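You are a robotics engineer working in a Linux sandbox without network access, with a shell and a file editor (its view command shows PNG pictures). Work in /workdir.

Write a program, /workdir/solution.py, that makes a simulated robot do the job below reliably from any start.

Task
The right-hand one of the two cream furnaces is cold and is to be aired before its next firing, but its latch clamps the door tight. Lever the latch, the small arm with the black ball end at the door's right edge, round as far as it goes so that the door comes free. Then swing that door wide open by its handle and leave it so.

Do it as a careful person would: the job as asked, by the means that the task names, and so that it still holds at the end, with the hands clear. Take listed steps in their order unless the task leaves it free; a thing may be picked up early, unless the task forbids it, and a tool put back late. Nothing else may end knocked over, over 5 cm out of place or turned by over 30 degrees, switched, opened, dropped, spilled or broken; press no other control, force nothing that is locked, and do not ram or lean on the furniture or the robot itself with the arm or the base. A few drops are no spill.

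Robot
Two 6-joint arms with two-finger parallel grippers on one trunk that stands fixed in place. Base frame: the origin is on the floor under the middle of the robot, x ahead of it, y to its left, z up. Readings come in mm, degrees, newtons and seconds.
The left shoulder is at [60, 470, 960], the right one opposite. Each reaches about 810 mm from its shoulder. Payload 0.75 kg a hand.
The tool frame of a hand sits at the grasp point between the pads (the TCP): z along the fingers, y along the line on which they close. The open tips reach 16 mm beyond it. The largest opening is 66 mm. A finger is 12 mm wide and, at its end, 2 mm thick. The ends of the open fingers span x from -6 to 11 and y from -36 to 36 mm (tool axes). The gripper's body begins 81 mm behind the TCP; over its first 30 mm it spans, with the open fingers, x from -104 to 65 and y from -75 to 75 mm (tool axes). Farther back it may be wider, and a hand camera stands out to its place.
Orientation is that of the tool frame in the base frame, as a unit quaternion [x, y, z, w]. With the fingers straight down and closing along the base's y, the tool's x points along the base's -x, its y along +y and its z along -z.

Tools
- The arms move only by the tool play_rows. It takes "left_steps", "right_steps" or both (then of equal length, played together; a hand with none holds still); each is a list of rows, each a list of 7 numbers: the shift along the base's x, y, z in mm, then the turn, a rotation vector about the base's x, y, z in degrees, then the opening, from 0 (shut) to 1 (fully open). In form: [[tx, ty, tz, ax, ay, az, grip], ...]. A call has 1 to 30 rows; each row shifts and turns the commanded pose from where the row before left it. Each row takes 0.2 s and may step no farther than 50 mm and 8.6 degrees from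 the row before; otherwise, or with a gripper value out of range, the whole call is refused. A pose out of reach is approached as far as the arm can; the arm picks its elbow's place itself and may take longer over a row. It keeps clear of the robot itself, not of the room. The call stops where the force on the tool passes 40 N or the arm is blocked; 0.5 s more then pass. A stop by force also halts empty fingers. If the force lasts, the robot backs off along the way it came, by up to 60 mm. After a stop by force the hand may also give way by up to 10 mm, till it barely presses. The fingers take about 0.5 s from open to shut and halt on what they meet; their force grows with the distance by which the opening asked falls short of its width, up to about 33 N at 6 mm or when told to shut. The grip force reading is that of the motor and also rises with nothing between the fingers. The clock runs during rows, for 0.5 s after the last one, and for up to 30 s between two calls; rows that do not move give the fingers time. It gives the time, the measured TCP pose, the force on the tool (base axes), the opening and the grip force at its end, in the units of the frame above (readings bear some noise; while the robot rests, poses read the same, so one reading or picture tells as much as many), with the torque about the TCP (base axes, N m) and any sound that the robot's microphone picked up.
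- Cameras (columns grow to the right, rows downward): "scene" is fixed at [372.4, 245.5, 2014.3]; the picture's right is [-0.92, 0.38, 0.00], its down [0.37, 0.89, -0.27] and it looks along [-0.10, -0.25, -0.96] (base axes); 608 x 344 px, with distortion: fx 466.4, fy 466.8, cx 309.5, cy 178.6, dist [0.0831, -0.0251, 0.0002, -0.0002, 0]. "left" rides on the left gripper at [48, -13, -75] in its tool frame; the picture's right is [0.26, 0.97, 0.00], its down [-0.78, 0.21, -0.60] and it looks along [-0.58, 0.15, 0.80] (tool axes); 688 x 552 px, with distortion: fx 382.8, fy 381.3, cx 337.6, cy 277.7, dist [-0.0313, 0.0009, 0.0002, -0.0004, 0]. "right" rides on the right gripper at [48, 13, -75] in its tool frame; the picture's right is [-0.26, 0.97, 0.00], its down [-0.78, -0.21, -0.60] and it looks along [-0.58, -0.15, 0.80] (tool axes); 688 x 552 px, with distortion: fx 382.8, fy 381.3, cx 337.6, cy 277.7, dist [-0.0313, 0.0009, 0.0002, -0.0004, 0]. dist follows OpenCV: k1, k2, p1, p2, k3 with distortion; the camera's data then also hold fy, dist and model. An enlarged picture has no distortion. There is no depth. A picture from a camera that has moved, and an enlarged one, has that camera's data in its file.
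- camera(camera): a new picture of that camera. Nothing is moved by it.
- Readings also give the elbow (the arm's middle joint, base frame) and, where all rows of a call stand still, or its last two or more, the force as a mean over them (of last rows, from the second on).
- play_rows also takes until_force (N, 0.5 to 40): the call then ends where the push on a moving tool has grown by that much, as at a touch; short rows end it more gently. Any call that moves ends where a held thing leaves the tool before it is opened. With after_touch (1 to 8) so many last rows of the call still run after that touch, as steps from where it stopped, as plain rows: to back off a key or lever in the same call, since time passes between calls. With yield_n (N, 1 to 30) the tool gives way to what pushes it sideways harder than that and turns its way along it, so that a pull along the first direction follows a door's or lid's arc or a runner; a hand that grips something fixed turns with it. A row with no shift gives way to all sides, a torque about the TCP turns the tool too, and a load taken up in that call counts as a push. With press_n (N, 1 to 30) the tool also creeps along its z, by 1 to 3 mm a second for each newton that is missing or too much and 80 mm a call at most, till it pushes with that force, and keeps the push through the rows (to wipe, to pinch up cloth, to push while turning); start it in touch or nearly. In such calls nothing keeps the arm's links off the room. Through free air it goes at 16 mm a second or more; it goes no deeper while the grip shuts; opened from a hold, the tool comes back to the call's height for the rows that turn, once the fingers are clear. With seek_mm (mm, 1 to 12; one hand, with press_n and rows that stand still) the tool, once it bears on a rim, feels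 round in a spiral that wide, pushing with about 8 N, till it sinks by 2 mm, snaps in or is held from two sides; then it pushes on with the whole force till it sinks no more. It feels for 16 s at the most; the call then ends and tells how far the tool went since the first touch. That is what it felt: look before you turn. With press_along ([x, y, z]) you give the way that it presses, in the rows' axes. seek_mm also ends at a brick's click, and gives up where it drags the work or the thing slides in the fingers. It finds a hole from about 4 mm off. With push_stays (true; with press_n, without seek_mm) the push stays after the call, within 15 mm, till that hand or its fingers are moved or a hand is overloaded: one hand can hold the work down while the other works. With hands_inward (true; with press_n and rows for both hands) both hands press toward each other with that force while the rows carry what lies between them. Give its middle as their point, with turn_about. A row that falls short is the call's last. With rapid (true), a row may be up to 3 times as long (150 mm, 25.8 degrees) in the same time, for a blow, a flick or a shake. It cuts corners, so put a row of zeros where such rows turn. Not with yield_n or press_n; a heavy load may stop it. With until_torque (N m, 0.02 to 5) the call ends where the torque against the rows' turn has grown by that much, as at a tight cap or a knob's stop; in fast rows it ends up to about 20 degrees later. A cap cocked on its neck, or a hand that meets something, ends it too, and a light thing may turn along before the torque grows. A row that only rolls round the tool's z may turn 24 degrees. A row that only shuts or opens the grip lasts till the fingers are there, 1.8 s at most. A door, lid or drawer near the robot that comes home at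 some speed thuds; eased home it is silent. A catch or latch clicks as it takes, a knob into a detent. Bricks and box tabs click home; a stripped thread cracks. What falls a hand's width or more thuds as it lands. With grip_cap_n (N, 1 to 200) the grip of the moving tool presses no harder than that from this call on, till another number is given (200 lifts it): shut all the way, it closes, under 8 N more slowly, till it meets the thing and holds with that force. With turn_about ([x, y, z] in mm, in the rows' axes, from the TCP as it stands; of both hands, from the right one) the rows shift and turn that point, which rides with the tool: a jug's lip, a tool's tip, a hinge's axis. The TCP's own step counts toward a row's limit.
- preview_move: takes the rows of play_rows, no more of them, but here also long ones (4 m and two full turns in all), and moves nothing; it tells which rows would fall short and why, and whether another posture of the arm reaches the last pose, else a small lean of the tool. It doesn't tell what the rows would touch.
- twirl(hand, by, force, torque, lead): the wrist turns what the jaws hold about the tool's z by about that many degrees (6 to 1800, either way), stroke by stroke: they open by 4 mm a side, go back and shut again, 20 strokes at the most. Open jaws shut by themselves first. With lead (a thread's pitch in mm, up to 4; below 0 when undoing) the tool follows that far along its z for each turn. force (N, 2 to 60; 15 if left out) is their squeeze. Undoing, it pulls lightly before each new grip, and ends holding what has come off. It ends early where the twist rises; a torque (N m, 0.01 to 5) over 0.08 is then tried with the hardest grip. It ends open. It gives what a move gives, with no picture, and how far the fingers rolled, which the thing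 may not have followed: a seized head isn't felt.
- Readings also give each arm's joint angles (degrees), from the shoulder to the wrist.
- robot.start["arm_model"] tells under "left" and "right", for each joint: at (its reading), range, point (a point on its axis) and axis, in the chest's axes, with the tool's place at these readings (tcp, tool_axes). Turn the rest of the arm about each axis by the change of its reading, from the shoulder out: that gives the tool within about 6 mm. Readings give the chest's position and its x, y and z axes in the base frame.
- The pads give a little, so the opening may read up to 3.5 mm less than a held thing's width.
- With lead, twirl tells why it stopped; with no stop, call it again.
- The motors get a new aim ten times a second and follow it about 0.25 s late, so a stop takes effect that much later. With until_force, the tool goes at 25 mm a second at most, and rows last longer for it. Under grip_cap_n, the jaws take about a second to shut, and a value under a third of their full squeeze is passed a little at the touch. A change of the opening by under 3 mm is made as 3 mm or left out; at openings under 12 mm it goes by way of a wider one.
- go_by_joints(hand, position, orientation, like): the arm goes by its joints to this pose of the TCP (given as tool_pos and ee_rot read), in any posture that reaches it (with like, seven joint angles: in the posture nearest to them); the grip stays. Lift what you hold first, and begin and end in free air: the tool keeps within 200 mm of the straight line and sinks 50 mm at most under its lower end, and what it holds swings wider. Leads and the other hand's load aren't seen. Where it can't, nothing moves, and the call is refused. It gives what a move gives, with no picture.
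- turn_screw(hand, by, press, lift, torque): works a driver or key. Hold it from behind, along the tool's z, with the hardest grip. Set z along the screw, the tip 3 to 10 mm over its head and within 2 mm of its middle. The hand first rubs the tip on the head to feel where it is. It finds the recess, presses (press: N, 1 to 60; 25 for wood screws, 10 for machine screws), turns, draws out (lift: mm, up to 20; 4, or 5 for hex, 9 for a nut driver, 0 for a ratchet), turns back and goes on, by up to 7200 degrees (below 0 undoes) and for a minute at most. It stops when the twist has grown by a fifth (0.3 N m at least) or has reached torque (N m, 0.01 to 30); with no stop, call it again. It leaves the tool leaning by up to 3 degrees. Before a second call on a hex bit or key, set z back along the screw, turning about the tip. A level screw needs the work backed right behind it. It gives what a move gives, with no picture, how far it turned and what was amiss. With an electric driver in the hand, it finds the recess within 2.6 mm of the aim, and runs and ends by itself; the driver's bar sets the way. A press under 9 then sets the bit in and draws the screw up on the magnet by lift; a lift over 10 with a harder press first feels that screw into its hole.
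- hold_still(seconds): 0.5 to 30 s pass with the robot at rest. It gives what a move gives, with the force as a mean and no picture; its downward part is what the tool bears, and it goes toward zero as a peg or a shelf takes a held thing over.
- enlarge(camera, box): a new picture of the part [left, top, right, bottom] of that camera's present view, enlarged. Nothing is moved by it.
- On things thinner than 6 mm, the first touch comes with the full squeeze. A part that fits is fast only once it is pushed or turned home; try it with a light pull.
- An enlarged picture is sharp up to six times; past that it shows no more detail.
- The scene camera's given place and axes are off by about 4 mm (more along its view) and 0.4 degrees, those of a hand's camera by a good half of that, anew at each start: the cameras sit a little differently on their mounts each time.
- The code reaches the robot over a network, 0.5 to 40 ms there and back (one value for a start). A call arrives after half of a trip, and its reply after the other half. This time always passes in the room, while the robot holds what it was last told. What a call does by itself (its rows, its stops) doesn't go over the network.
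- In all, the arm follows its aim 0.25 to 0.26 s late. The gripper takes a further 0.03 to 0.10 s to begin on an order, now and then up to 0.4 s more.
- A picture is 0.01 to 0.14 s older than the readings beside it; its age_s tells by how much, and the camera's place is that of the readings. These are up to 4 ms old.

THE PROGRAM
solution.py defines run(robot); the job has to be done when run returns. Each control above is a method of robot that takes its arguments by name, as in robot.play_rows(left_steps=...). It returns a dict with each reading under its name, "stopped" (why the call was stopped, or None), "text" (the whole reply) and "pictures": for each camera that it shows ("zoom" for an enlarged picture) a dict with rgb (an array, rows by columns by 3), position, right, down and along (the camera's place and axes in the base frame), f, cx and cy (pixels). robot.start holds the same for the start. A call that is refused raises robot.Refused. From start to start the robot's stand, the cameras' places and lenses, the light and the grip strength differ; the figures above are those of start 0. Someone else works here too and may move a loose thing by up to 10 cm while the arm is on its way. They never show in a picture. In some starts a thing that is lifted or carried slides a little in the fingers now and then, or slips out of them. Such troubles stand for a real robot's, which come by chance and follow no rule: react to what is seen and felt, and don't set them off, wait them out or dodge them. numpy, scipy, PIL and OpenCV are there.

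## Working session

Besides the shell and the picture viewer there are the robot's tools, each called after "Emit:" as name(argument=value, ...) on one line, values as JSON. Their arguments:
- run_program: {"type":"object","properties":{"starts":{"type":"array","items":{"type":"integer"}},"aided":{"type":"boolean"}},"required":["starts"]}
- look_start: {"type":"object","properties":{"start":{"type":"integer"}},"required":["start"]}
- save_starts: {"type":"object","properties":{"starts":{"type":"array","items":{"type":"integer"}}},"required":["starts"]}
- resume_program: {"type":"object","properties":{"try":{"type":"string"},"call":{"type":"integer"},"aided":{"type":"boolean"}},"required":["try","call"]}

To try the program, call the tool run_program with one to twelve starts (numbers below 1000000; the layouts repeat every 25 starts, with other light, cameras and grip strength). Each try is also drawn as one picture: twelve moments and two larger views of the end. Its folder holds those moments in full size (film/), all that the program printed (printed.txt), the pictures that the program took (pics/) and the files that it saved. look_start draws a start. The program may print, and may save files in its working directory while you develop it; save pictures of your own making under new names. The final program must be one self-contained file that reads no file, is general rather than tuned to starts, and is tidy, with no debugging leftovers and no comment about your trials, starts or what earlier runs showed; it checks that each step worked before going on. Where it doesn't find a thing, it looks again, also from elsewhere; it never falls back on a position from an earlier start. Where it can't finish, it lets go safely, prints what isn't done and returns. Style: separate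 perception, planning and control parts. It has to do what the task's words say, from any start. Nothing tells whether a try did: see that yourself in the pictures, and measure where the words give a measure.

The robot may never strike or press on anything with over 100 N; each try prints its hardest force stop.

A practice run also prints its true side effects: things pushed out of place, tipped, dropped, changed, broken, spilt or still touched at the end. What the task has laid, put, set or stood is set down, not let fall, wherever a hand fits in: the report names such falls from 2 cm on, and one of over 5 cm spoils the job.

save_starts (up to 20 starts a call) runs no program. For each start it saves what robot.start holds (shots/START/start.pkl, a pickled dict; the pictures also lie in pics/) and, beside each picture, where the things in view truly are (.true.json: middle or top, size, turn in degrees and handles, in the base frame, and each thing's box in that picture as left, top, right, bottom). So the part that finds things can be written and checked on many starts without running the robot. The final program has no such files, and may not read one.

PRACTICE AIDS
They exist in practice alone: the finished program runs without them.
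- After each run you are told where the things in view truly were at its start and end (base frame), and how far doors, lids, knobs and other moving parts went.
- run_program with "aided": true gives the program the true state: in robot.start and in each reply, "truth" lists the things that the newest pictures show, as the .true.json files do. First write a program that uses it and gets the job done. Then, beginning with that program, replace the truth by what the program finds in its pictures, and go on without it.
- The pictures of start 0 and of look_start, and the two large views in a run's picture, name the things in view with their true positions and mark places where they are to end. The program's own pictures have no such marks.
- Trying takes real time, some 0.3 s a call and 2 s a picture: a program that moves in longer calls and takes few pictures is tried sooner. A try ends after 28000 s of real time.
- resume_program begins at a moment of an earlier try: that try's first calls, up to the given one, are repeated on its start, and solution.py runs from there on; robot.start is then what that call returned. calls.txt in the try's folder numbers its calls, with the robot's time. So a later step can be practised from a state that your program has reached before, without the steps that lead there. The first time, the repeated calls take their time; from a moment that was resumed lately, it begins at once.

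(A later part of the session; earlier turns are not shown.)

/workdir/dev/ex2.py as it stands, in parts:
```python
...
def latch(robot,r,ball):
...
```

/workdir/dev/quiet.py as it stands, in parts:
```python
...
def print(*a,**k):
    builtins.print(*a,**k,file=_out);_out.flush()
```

View /workdir/runs/009_start2/film.png

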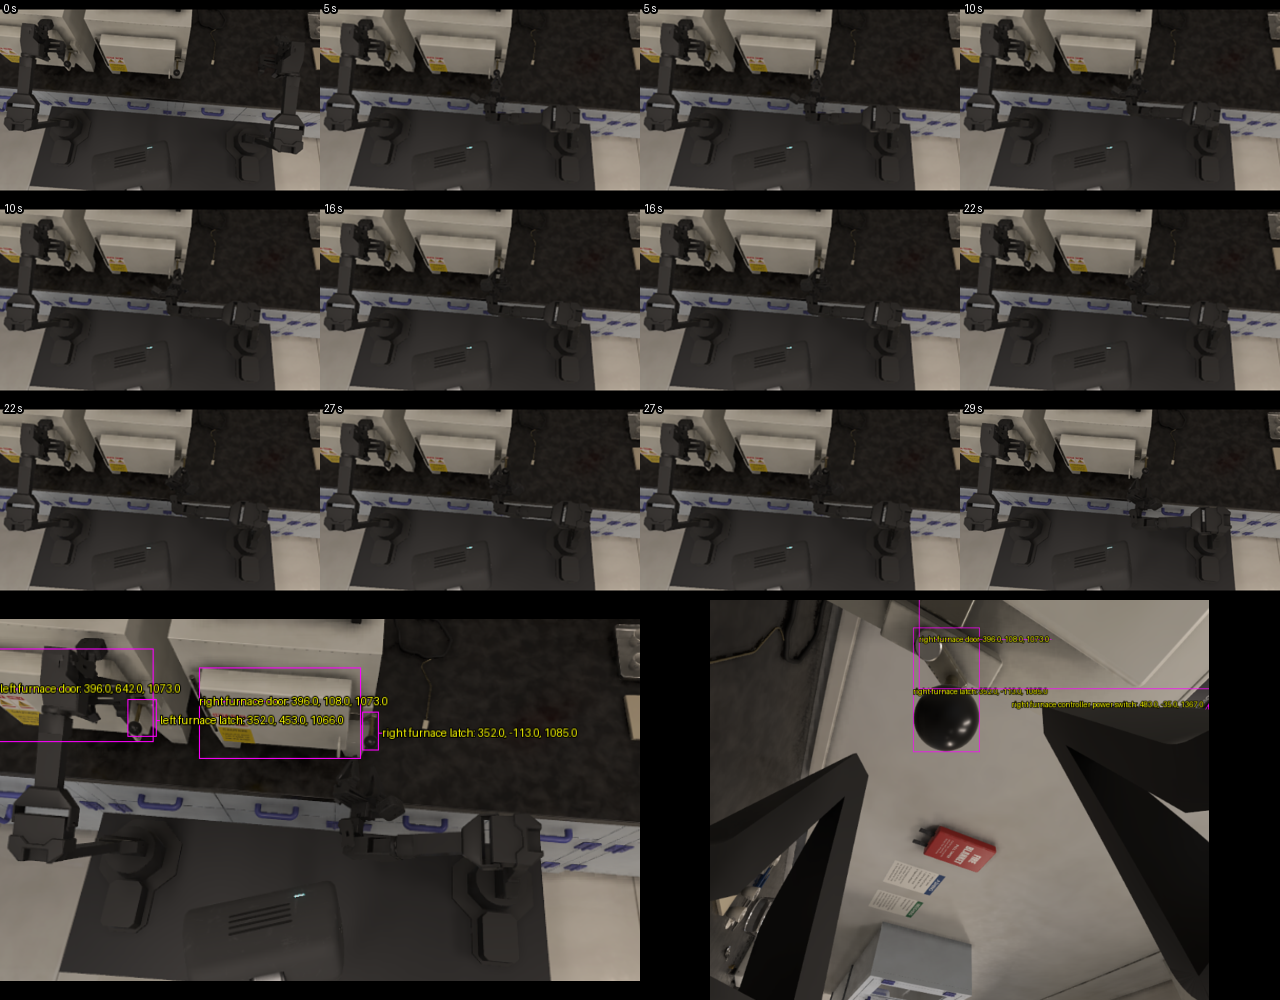

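```bash
mkdir -p /workdir/src && cd /workdir/src && cat > a_model.py <<'E'
"""Air the right-hand furnace: lever its latch round, then swing its door wide open by the handle.

Lengths are in mm, angles in degrees, forces in newtons. Poses are 4 x 4 matrices.
"""
import itertools

import cv2
import numpy as np
from scipy.ndimage import map_coordinates
from scipy.spatial.transform import Rotation


class Failed(Exception):
    """A step of the job could not be done."""


# ----------------------------------------------------------------------------- geometry

X, Y, Z = np.eye(3)


def unit(v):
    return v / np.linalg.norm(v, axis=-1, keepdims=True)


def pose(position=(0, 0, 0), rotation=np.eye(3)):
    position, rotation = np.asarray(position, float), np.asarray(rotation, float)
    out = np.zeros(np.broadcast_shapes(position.shape[:-1], rotation.shape[:-2]) + (4, 4))
    out[..., :3, :3], out[..., :3, 3], out[..., 3, 3] = rotation, position, 1
    return out


def shift(x=0, y=0, z=0):
    return pose((x, y, z))


def turn(axis, angle=1):
    """Turn about an axis through the origin; without an angle the axis is a rotation vector."""
    vector = np.radians(np.asarray(angle, float)[..., None] * axis)
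    return pose(rotation=Rotation.from_rotvec(vector.reshape(-1, 3)).as_matrix().reshape(vector.shape + (3,)))


def turn_of(frame):
    return np.degrees(Rotation.from_matrix(frame[:3, :3]).as_rotvec())


def inverse(frame):
    return np.linalg.inv(frame)


def place(frame, points):
    """Points given in a frame, expressed in its parent."""
    return np.asarray(points, float) @ np.swapaxes(frame[..., :3, :3], -1, -2) + (
        frame[..., None, :3, 3] if frame.ndim > 2 else frame[:3, 3])


def aim(position, heading, pitch, roll):
    """Tool pose: fingers along a heading, pitched downward; at roll 0 the camera hangs below."""
    return pose(position) @ turn(Z, heading) @ turn(Y, 90 + np.asarray(pitch)) @ turn(Z, roll)


def wrap(angle):
    return (angle + 180) % 360 - 180


# ----------------------------------------------------------------------------- the arms

SHOULDER = {"left": np.array([60., 470, 960]), "right": np.array([60., -470, 960])}
MIRROR = {"left": np.array([-1, 1, 1, -1, 1, -1]), "right": np.ones(6)}
JOINT_RANGE = np.array([[-175, 175], [-104, 70], [2, 178], [-175, 175], [-105, 126], [-175, 175]])
JOINT_STIFFNESS = np.array([130, 190, 260, 85, 85, 10])  # N m per radian
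UPPER_ARM, FOREARM, HAND = np.array([59.55, 0, 300]), 300.0, 199.7
FULL_GAP = 66.0


def link_frames(hand, joints):
    """Frames of the upper arm, the forearm and the tool."""
    q = np.moveaxis(joints * MIRROR[hand], -1, 0)
    upper = pose(SHOULDER[hand]) @ turn(Z, q[0]) @ turn(Y, q[1])
    fore = upper @ pose(UPPER_ARM) @ turn(Y, q[2])
    return upper, fore, fore @ shift(z=FOREARM) @ turn(Z, q[3]) @ turn(Y, q[4]) @ turn(Z, q[5]) @ shift(z=HAND)


def tool_pose(hand, joints):
    return link_frames(hand, joints)[2]


def postures(hand, tool):
    """The four joint solutions for tool poses, as (..., 4, 6); NaN where there is none."""
    wrist = tool[..., :3, 3] - HAND * tool[..., :3, 2] - SHOULDER[hand]
    length, crook = np.linalg.norm(UPPER_ARM), np.arctan2(UPPER_ARM[0], UPPER_ARM[2])
    cosine = ((wrist ** 2).sum(-1) - length ** 2 - FOREARM ** 2) / (2 * length * FOREARM)
    bend = np.arccos(np.clip(cosine, -1, 1))
    found = []
    for side in (1, -1):
        yaw = np.arctan2(side * wrist[..., 1], side * wrist[..., 0])
        lean = (np.arctan2(side * np.hypot(wrist[..., 0], wrist[..., 1]), wrist[..., 2]) - crook
                - np.arctan2(FOREARM * np.sin(bend), length + FOREARM * np.cos(bend)))
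        rest = turn(Y, -np.degrees(lean + bend + crook)) @ turn(Z, -np.degrees(yaw)) @ tool
        for flip in (1, -1):
            found.append(np.stack([yaw, lean, bend + crook,
                                   np.arctan2(flip * rest[..., 1, 2], flip * rest[..., 0, 2]),
                                   flip * np.arccos(np.clip(rest[..., 2, 2], -1, 1)),
                                   np.arctan2(flip * rest[..., 2, 1], -flip * rest[..., 2, 0])], -1))
    joints = np.degrees(np.stack(found, -2)) * MIRROR[hand]
    return np.where((np.abs(cosine) <= 1)[..., None, None], joints, np.nan)


def joint_room(joints):
    """Degrees left to the nearest joint limit."""
    room = np.minimum(joints - JOINT_RANGE[:, 0], JOINT_RANGE[:, 1] - joints).min(-1)
    return np.nan_to_num(room, nan=-180)


def nearest_posture(hand, tool, joints):
    options = postures(hand, tool)
    options = options[joint_room(options) > 0]
    if not len(options):
        raise Failed(f"the {hand} arm cannot reach a pose")
    return options[np.abs(options - joints).sum(1).argmin()]


def hull(hand, joints, gap):
    """Spheres that cover an arm, as centres and radii; the last six are the fingers' ends."""
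    upper = [(0, 0, z, 32) for z in range(110, 261, 50)]
    upper += [(x, y, z, 32) for x, z in ((0, 0), (0, 55), (0, 300), (60, 300)) for y in (-28, 28)]
    fore = [(0, y, 50, 28) for y in (-25, 25)] + [(0, 0, z, 32) for z in range(100, 301, 40)]
    tool = [(0, 0, -165, 38), (0, 0, -125, 40), (-50, 0, -100, 22), (-88, 0, -100, 22),
            (50, 0, -100, 38), (0, -35, -98, 26), (0, 35, -98, 26)]
    tool += [(x, side * (gap / 2 + y), z, r) for side in (-1, 1) for x, y, z, r in ((5, 22, -72, 22), (5, 15, -45, 17))]
    tool += [(2, side * (gap / 2 + y), z, r) for side in (-1, 1) for y, z, r in ((9, -22, 11), (5, -4, 8), (1, 11, 5))]
    links = [np.array(spheres, float) for spheres in (upper, fore, tool)]
    centres = [place(frame, link[:, :3]) for frame, link in zip(link_frames(hand, joints), links)]
    return np.concatenate(centres, -2), np.concatenate(links)[:, 3]


# ----------------------------------------------------------------------------- the furnace
# Its frame lies on the door's hinge at the latch's height: x into the furnace, y to the left.
# The door's frame is the same one, turned with the door.

BALL_RADIUS, CRANK = 16.0, 27.0
LATCH_AXIS = np.array([-70., -398, 0])
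LATCH_TRAVEL, DOOR_TRAVEL = 120.0, 110.0
HANDLE = np.array([-54., -335, -76])
BODY_BOXES = [((36, -411, -280), (520, 31, 210)), ((91, -411, 210), (520, 31, 380)),
              ((-88, -430, -18), (0, -355, 45)), ((0, -411, -40), (36, -355, 50))]
DOOR_BOXES = [((-30, -354, -116), (28, 0, 130))]
HANDLE_BOX = ((-59, -340, -110), (-30, -330, -42))
NEIGHBOUR = shift(y=534)
ROBOT_BOXES = [((-2000, -2000, 0), (2000, 2000, 852)), ((-225, -25, 800), (-175, 25, 2000))] + [
    box for y in (-470, 470) for box in (((-150, y - 50, 800), (-30, y + 50, 915)), ((0, y - 60, 800), (120, y + 60, 925)))]


def door_frame(angle):
    return turn(Z, -np.asarray(angle))


def latch_frame(angle):
    """Frame at the ball's centre, turned with the latch."""
    return pose(LATCH_AXIS) @ turn(X, angle) @ shift(y=CRANK)


def ball_at(angle):
    return latch_frame(angle)[..., :3, 3]
E
cat > /tmp/feas.py <<'E'
exec(open('/workdir/src/a_model.py').read())
np.set_printoptions(precision=0,suppress=True,linewidth=220)
def boxd(c,r,frame,boxes):
    p=place(inverse(frame),c);lo,hi=np.array(boxes,float).transpose(1,0,2)
    o=np.maximum(lo-p[...,None,:],p[...,None,:]-hi)
    return (np.linalg.norm(np.maximum(o,0),axis=-1)+np.minimum(o.max(-1),0)).min(-1)-r
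def clear(hand,q,F,th,gap=10):
    c,r=hull(hand,np.nan_to_num(q),gap)
    d=np.minimum(boxd(c,r,F,BODY_BOXES),boxd(c,r,F@NEIGHBOUR,BODY_BOXES+DOOR_BOXES+[HANDLE_BOX]))
    dd=boxd(c,r,F@door_frame(th),DOOR_BOXES);dd[...,-6:]+=20
    rb=boxd(c,r,np.eye(4),ROBOT_BOXES);rb[...,4:8]=99
    self_=(np.linalg.norm(c[...,20:,None,:]-c[...,None,:8,:],axis=-1)-r[20:,None]-r[:8]).min((-1,-2))
    return np.minimum(np.minimum(np.minimum(d,dd),rb).min(-1),self_)
if __name__=='__main__':
  import sys
  for name,xy in dict(A=(596,245),B=(546,245),D=(596,195),C=(396,295)).items():
    F=shift(*xy,1066)
    for roll in (0,180):
      print(name,'roll',roll,'rel:',np.arange(-40,101,10))
      for th in range(0,111,10) if name!='C' else list(range(0,70,10))+list(range(70,106,5)):
        rel,pit=np.meshgrid(np.arange(-40,101,10.),np.arange(0,61,10.),indexing='ij')
        T=F@door_frame(th)@aim(HANDLE,rel,pit,roll)
        q=postures('left',T);c=clear('left',q,F,th);c[joint_room(q)<4]=-99
        best=c.max(-1)
        print(f'{th:4d}',' '.join((f'{best[i].max():3.0f}/{"".join(str(k) for k in np.nonzero(best[i]>12)[0][[0,-1]])}' if best[i].max()>12 else '   .  ') for i in range(len(best))))
E
python3 /tmp/feas.py
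```

```text
A roll 0 rel: [-40 -30 -20 -10   0  10  20  30  40  50  60  70  80  90 100]
   0  28/03  28/03  27/02    .      .      .      .      .      .      .      .      .      .      .      .  
  10  28/04  29/04  29/04  30/04  30/03  28/02    .      .      .      .      .      .      .      .      .  
  20  28/04  29/04  29/04  30/04  30/04  30/04  29/04  29/03    .      .      .      .      .      .      .  
  30  28/04  29/04  29/04  30/04  30/04  30/04  29/04  29/04  29/04  28/04    .      .      .      .      .  
  40  28/04  29/04  29/04  30/04  30/04  30/04  29/04  29/04  29/04  28/04  25/04  20/03  14/02    .      .  
  50  28/04  29/04  29/04  30/04  30/04  30/04  29/04  29/04  29/04  28/04  25/04  20/03  14/02    .      .  
  60  28/04  29/04  29/04  30/04  30/04  30/04  29/04  29/04  29/04  28/04  25/04  20/03  14/02    .      .  
  70  28/04  29/04  29/04  30/04  30/04  30/04  29/04  29/04  29/04  28/04  25/04  20/03  14/02    .      .  
  80  28/04  29/04  29/04  30/04  30/04  30/04  29/04  29/04  29/04  28/04  25/04  20/03  14/02    .      .  
  90  28/04  29/04  29/04  30/04  30/04  30/04  29/04  29/04  29/14  28/14  25/14  20/03  14/02    .      .  
 100  28/04  29/04  29/04  30/04  30/04  30/04  29/04  29/04  29/04  28/04  25/14  19/23  13/22    .      .  
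 110  28/24  29/24  29/14  30/04  30/04  30/04  29/04  29/04  29/04  28/04  25/04  20/03  14/12    .      .  
A roll 180 rel: [-40 -30 -20 -10   0  10  20  30  40  50  60  70  80  90 100]
   0  27/03  26/03  27/02    .      .      .      .      .      .      .      .      .      .      .      .  
  10  27/13  27/04  28/04  28/04  28/03  27/02    .      .      .      .      .      .      .      .      .  
  20  27/04  27/04  28/04  28/04  29/04  28/04  28/04  27/03    .      .      .      .      .      .      .  
  30  27/04  27/14  28/04  28/04  29/04  28/04  28/04  27/04  27/04  27/04    .      .      .      .      .  
  40  27/04  27/04  28/34  28/04  29/04  28/04  28/04  27/04  27/04  27/04  25/03  19/02  14/01    .      .  
  50  27/04  27/04  28/04  28/34  29/04  28/04  28/04  27/04  27/04  27/04  25/03  19/02  14/01    .      .  
  60  27/04  27/04  28/04  28/04  29/24  28/04  28/04  27/04  27/04  27/04  25/03  19/02  14/01    .      .  
  70  27/04  27/04  28/04  28/04  29/04  28/04  28/04  27/04  27/04  27/04  25/03  19/02  14/01    .      .  
  80  27/04  27/04  28/04  28/04  29/04  28/04  28/04  27/33  27/04  27/04  25/03  19/02  14/01    .      .  
  90  27/04  27/04  28/04  28/04  29/04  28/04  28/04  27/04  27/14    .    23/13  19/02  14/01    .      .  
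 100  27/04  27/04  28/04  28/04  29/04  28/04  28/04  27/04  27/04  27/04  23/13  15/22    .      .      .  
 110  25/24  27/24  28/14  28/04  29/04  28/04  28/04  27/04  27/04  27/04  25/03  19/02  13/11    .      .  
B roll 0 rel: [-40 -30 -20 -10   0  10  20  30  40  50  60  70  80  90 100]
   0  28/04  28/03  27/03  28/02    .      .      .      .      .      .      .      .      .      .      .  
  10  28/04  29/04  29/04  30/04  30/04  30/03    .      .      .      .      .      .      .      .      .  
  20  28/04  29/04  29/04  30/04  30/04  30/04  29/04  29/04    .      .      .      .      .      .      .  
  30  28/04  29/04  29/04  30/04  30/04  30/04  29/04  29/04  29/04  28/04  25/14    .      .      .      .  
  40  28/04  29/04  29/04  30/04  30/04  30/04  29/04  29/04  29/04  28/04  25/04  20/03  14/02    .      .  
  50  28/04  29/04  29/04  30/04  30/04  30/04  29/04  29/04  29/04  28/04  25/04  20/03  14/02    .      .  
  60  28/04  29/04  29/04  30/04  30/04  30/04  29/04  29/04  29/04  28/04  25/04  20/03  14/02    .      .  
  70  28/04  29/04  29/04  30/04  30/04  30/04  29/04  29/04  29/04  28/04  25/04  20/03  14/02    .      .  
  80  28/04  29/04  29/04  30/04  30/04  30/04  29/14  29/14  29/04  28/04  25/04  20/03  14/02    .      .  
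  90  28/04  29/04  29/04  30/04  30/04  30/04  29/14  29/24  29/24  28/24  25/14  20/03  14/02    .      .  
 100  28/04  29/04  29/04  30/04  30/04  30/04  29/04  29/04  29/04  22/34  21/34  16/33    .      .      .  
 110  28/24  29/14  29/04  30/04  30/04  30/04  29/04  29/04  29/04  28/04  25/04  19/13    .      .      .  
B roll 180 rel: [-40 -30 -20 -10   0  10  20  30  40  50  60  70  80  90 100]
   0  27/03  26/03  27/02  27/02    .      .      .      .      .      .      .      .      .      .      .  
  10  27/04  27/04  28/04  28/04  29/04  28/03    .      .      .      .      .      .      .      .      .  
  20  25/23  27/04  28/04  28/04  29/04  28/04  28/04  27/04    .      .      .      .      .      .      .  
  30  27/04  27/33  28/04  28/04  29/04  28/04  28/04  27/04  27/04  27/04  23/13    .      .      .      .  
  40  27/04  27/04  28/24  28/04  29/04  28/04  28/04  27/04  27/04  27/04  25/03  19/02  14/01    .      .  
  50  27/04  27/04  28/04  28/14  29/04  28/04  28/04  27/04  27/04  27/04  25/03  19/02  14/01    .      .  
  60  27/04  27/04  28/04  28/04  29/04  28/04  28/04  27/04  27/04  27/04  25/03  19/02  14/01    .      .  
  70  27/04  27/04  28/04  28/04  29/04  28/24  28/04  27/04  27/04  27/04  25/03  19/02  14/01    .      .  
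  80  27/04  27/04  28/04  28/04  29/04  28/04  28/14  27/14  27/04  27/04  25/03  19/02  14/01    .      .  
  90  27/04  27/04  28/04  28/04  29/04  28/04  28/14  25/34  19/33  22/24  23/13  19/02  14/01    .      .  
 100  27/04  27/04  28/04  28/04  29/04  28/04  28/04  27/04  27/04  20/34  14/33    .      .      .      .  
 110  25/24  27/14  28/04  28/04  29/04  28/04  28/04  27/04  27/04  27/04  25/03  18/12    .      .      .  
D roll 0 rel: [-40 -30 -20 -10   0  10  20  30  40  50  60  70  80  90 100]
   0  28/02    .      .      .      .      .      .      .      .      .      .      .      .      .      .  
  10  28/04  29/04  29/03  28/02    .      .      .      .      .      .      .      .      .      .      .  
  20  28/04  29/04  29/04  30/04  30/04  30/03  27/11    .      .      .      .      .      .      .      .  
  30  28/04  29/04  29/04  30/04  30/04  30/04  29/04  29/04  29/03    .      .      .      .      .      .  
  40  28/04  29/04  29/04  30/04  30/04  30/04  29/04  29/04  29/04  28/04  25/04    .      .      .      .  
  50  28/04  29/04  29/04  30/04  30/04  30/04  29/04  29/04  29/04  28/04  25/04  20/03  14/02    .      .  
  60  28/04  29/04  29/04  30/04  30/04  30/04  29/04  29/04  29/04  28/04  25/04  20/03  14/02    .      .  
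  70  28/04  29/04  29/04  30/04  30/04  30/04  29/04  29/04  29/04  28/04  25/04  20/03  14/02    .      .  
  80  28/04  29/04  29/04  30/04  30/04  30/04  29/04  29/04  29/04  28/04  25/04  20/03  14/02    .      .  
  90  28/04  29/04  29/04  30/04  30/04  30/04  29/04  29/04  29/04  28/04  25/04  20/03  14/02    .      .  
 100  28/04  29/04  29/04  30/04  30/04  30/04  29/04  29/04  29/04  28/04  25/14  20/13  14/02    .      .  
 110  28/24  29/14  29/04  30/04  30/04  30/04  29/04  29/04  29/04  28/04  25/04  20/03  14/12    .      .  
D roll 180 rel: [-40 -30 -20 -10   0  10  20  30  40  50  60  70  80  90 100]
   0  27/02    .      .      .      .      .      .      .      .      .      .      .      .      .      .  
  10  27/03  27/04  27/03  27/02    .      .      .      .      .      .      .      .      .      .      .  
  20  27/13  27/04  28/04  28/04  29/04  28/03  26/11    .      .      .      .      .      .      .      .  
  30  27/04  27/33  28/04  28/04  29/04  28/04  28/04  27/04  27/03    .      .      .      .      .      .  
  40  27/04  27/04  27/33  28/04  29/04  28/04  28/04  27/04  27/04  27/04  25/03    .      .      .      .  
  50  27/04  27/04  28/04  28/33  29/04  28/04  28/04  27/04  27/04  27/04  25/03  19/02  14/01    .      .  
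  60  27/04  27/04  28/04  28/04  28/33  28/04  28/04  27/04  27/04  27/04  25/03  19/02  14/01    .      .  
  70  27/04  27/04  28/04  28/04  29/04  28/33  28/04  27/04  27/04  27/04  25/03  19/02  14/01    .      .  
  80  27/04  27/04  28/04  28/04  29/04  28/04  28/04  27/04  27/04  27/04  25/03  19/02  14/01    .      .  
  90  27/04  27/04  28/04  28/04  29/04  28/04  28/04  27/04  27/14  27/04  25/03  19/02  14/01    .      .  
 100  27/04  27/04  28/04  28/04  29/04  28/04  28/04  27/04  27/04  27/04  23/13  18/12  14/01    .      .  
 110  25/24  27/14  28/04  28/04  29/04  28/04  28/04  27/04  27/04  27/04  25/03  19/02  13/11    .      .  
C roll 0 rel: [-40 -30 -20 -10   0  10  20  30  40  50  60  70  80  90 100]
   0  28/04  28/03  27/03  28/02  29/02  27/01  27/01    .      .      .      .      .      .      .      .  
  10  28/04  29/04  29/04  30/04  30/04  30/04  29/04  29/04  29/14    .      .      .      .      .      .  
  20  28/04  29/04  29/04  30/04  30/04  30/04  29/04  29/04  29/04  28/04  12/44    .      .      .      .  
  30  28/04  29/04  29/04  30/04  30/04  30/04  29/04  29/04  29/04  28/04  25/14  16/33    .      .      .  
  40  28/04  29/04  29/04  30/04  30/04  30/04  29/04  29/04  29/04  28/04  25/04  20/13    .      .      .  
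  50  28/04  29/04  29/04  30/04  30/04  30/04  29/04  29/04  29/04  28/04  25/04  20/03  14/12    .      .  
  60  28/04  29/04  29/04  30/04  30/04  30/04  29/04  29/04  29/04  28/04  25/04  20/03  14/02    .      .  
  70  28/04  29/24  29/24  30/24  30/14  30/04  29/04  29/04  29/04  28/04  25/04  20/03  14/02    .      .  
  75  28/04  29/24  29/24  30/24  30/24  30/04  29/04  29/04  29/04  28/04  25/04  20/03  14/02    .      .  
  80  22/24  19/44  17/44  22/44  18/44  22/44  26/24  29/14  29/04  28/04  25/04  20/03  14/02    .      .  
  85  17/44    .      .      .      .      .      .    19/44  29/34  28/14  25/04  20/03  14/02    .      .  
  90  17/44    .      .      .      .      .      .      .      .    15/44  24/24  19/13  14/02    .      .  
  95    .      .      .      .      .      .      .      .      .      .      .      .    13/22    .      .  
 100    .      .      .      .      .      .      .      .      .      .      .      .      .      .      .  
 105    .      .      .      .      .      .      .      .      .      .      .      .      .      .      .  
C roll 180 rel: [-40 -30 -20 -10   0  10  20  30  40  50  60  70  80  90 100]
   0  27/03  26/03  27/02  27/02  28/01  27/01  23/01    .      .      .      .      .      .      .      .  
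  10  27/04  27/04  28/04  28/04  29/04  28/04  28/04  27/04  27/14    .      .      .      .      .      .  
  20  27/04  27/04  28/04  28/04  29/04  28/04  28/04  27/04  27/04  27/04    .      .      .      .      .  
  30  27/04  27/04  28/04  28/04  29/04  28/04  28/04  27/04  27/04  27/04  23/13    .      .      .      .  
  40  22/34  27/04  28/04  28/04  29/04  28/04  28/04  27/04  27/04  27/04  25/03  18/12    .      .      .  
  50  27/04  27/24  28/04  28/04  29/04  28/04  28/04  27/04  27/04  27/04  25/03  19/02  13/11    .      .  
  60  27/04  27/04  28/04  28/04  29/04  28/04  28/04  27/04  27/04  27/04  25/03  19/02  14/01    .      .  
  70  27/04  27/24  27/22  28/24  29/14  28/04  28/04  27/04  27/04  27/04  25/03  19/02  14/01    .      .  
  75  24/04  24/34  28/34  28/34  29/34  28/04  28/04  27/04  27/04  27/04  25/03  19/02  14/01    .      .  
  80  18/34  18/44    .      .      .    22/44  28/34  27/04  27/04  27/04  25/03  19/02  14/01    .      .  
  85  19/34    .      .      .      .      .      .    19/44  27/34  22/04  25/03  19/02  14/01    .      .  
  90  18/44  18/44    .      .      .      .      .      .      .    17/44  17/33  15/02  14/01    .      .  
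  95    .      .      .      .      .      .      .      .      .      .      .      .      .      .      .  
 100    .      .      .      .      .      .      .      .      .      .      .      .      .      .      .  
 105    .      .      .      .      .      .      .      .      .      .      .      .      .      .      .  
```

```bash
cd /workdir && cat > /tmp/edges.py <<'E'
import pickle,numpy as np,cv2,sys
from PIL import Image
ims=[]
for s,idx in ((2,(3,4,8)),(3,(3,14,16))):
    b,V=pickle.load(open(f'/workdir/runs/010_start{s}/views.pkl','rb'))
    row=[]
    for i in idx:
        rgb=V[i][4]['rgb'];g=np.log(cv2.GaussianBlur(rgb.astype(np.float32).mean(2),(0,0),1.6)+20)
        gx=cv2.Sobel(g,cv2.CV_32F,1,0)/8;gy=cv2.Sobel(g,cv2.CV_32F,0,1)/8
        e=cv2.Canny((gx*1e4).astype(np.int16),(gy*1e4).astype(np.int16),35,70,L2gradient=True)
        o=rgb.copy();o=np.clip(o*1.4,0,255).astype(np.uint8);o[e>0]=(255,0,0);row.append(o)
    ims.append(np.hstack(row))
Image.fromarray(np.vstack(ims)).save('/tmp/m.png')
print({k:v for k,v in V[0][4].items() if k!='rgb'})
E
python3 /tmp/edges.py
```

```text
{'position': array([ 126.8,  571.7, 1229.9]), 'right': array([-0.5696,  0.8217, -0.0243]), 'down': array([0.6165, 0.4464, 0.6486]), 'along': array([ 0.5437,  0.3544, -0.7607]), 'f': 382.8, 'cx': 337.6, 'cy': 277.7, 'fy': 381.3, 'dist': array([-0.0313,  0.0009,  0.0002, -0.0004,  0.    ]), 'model': 'radial', 'age_s': 0.03}
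```

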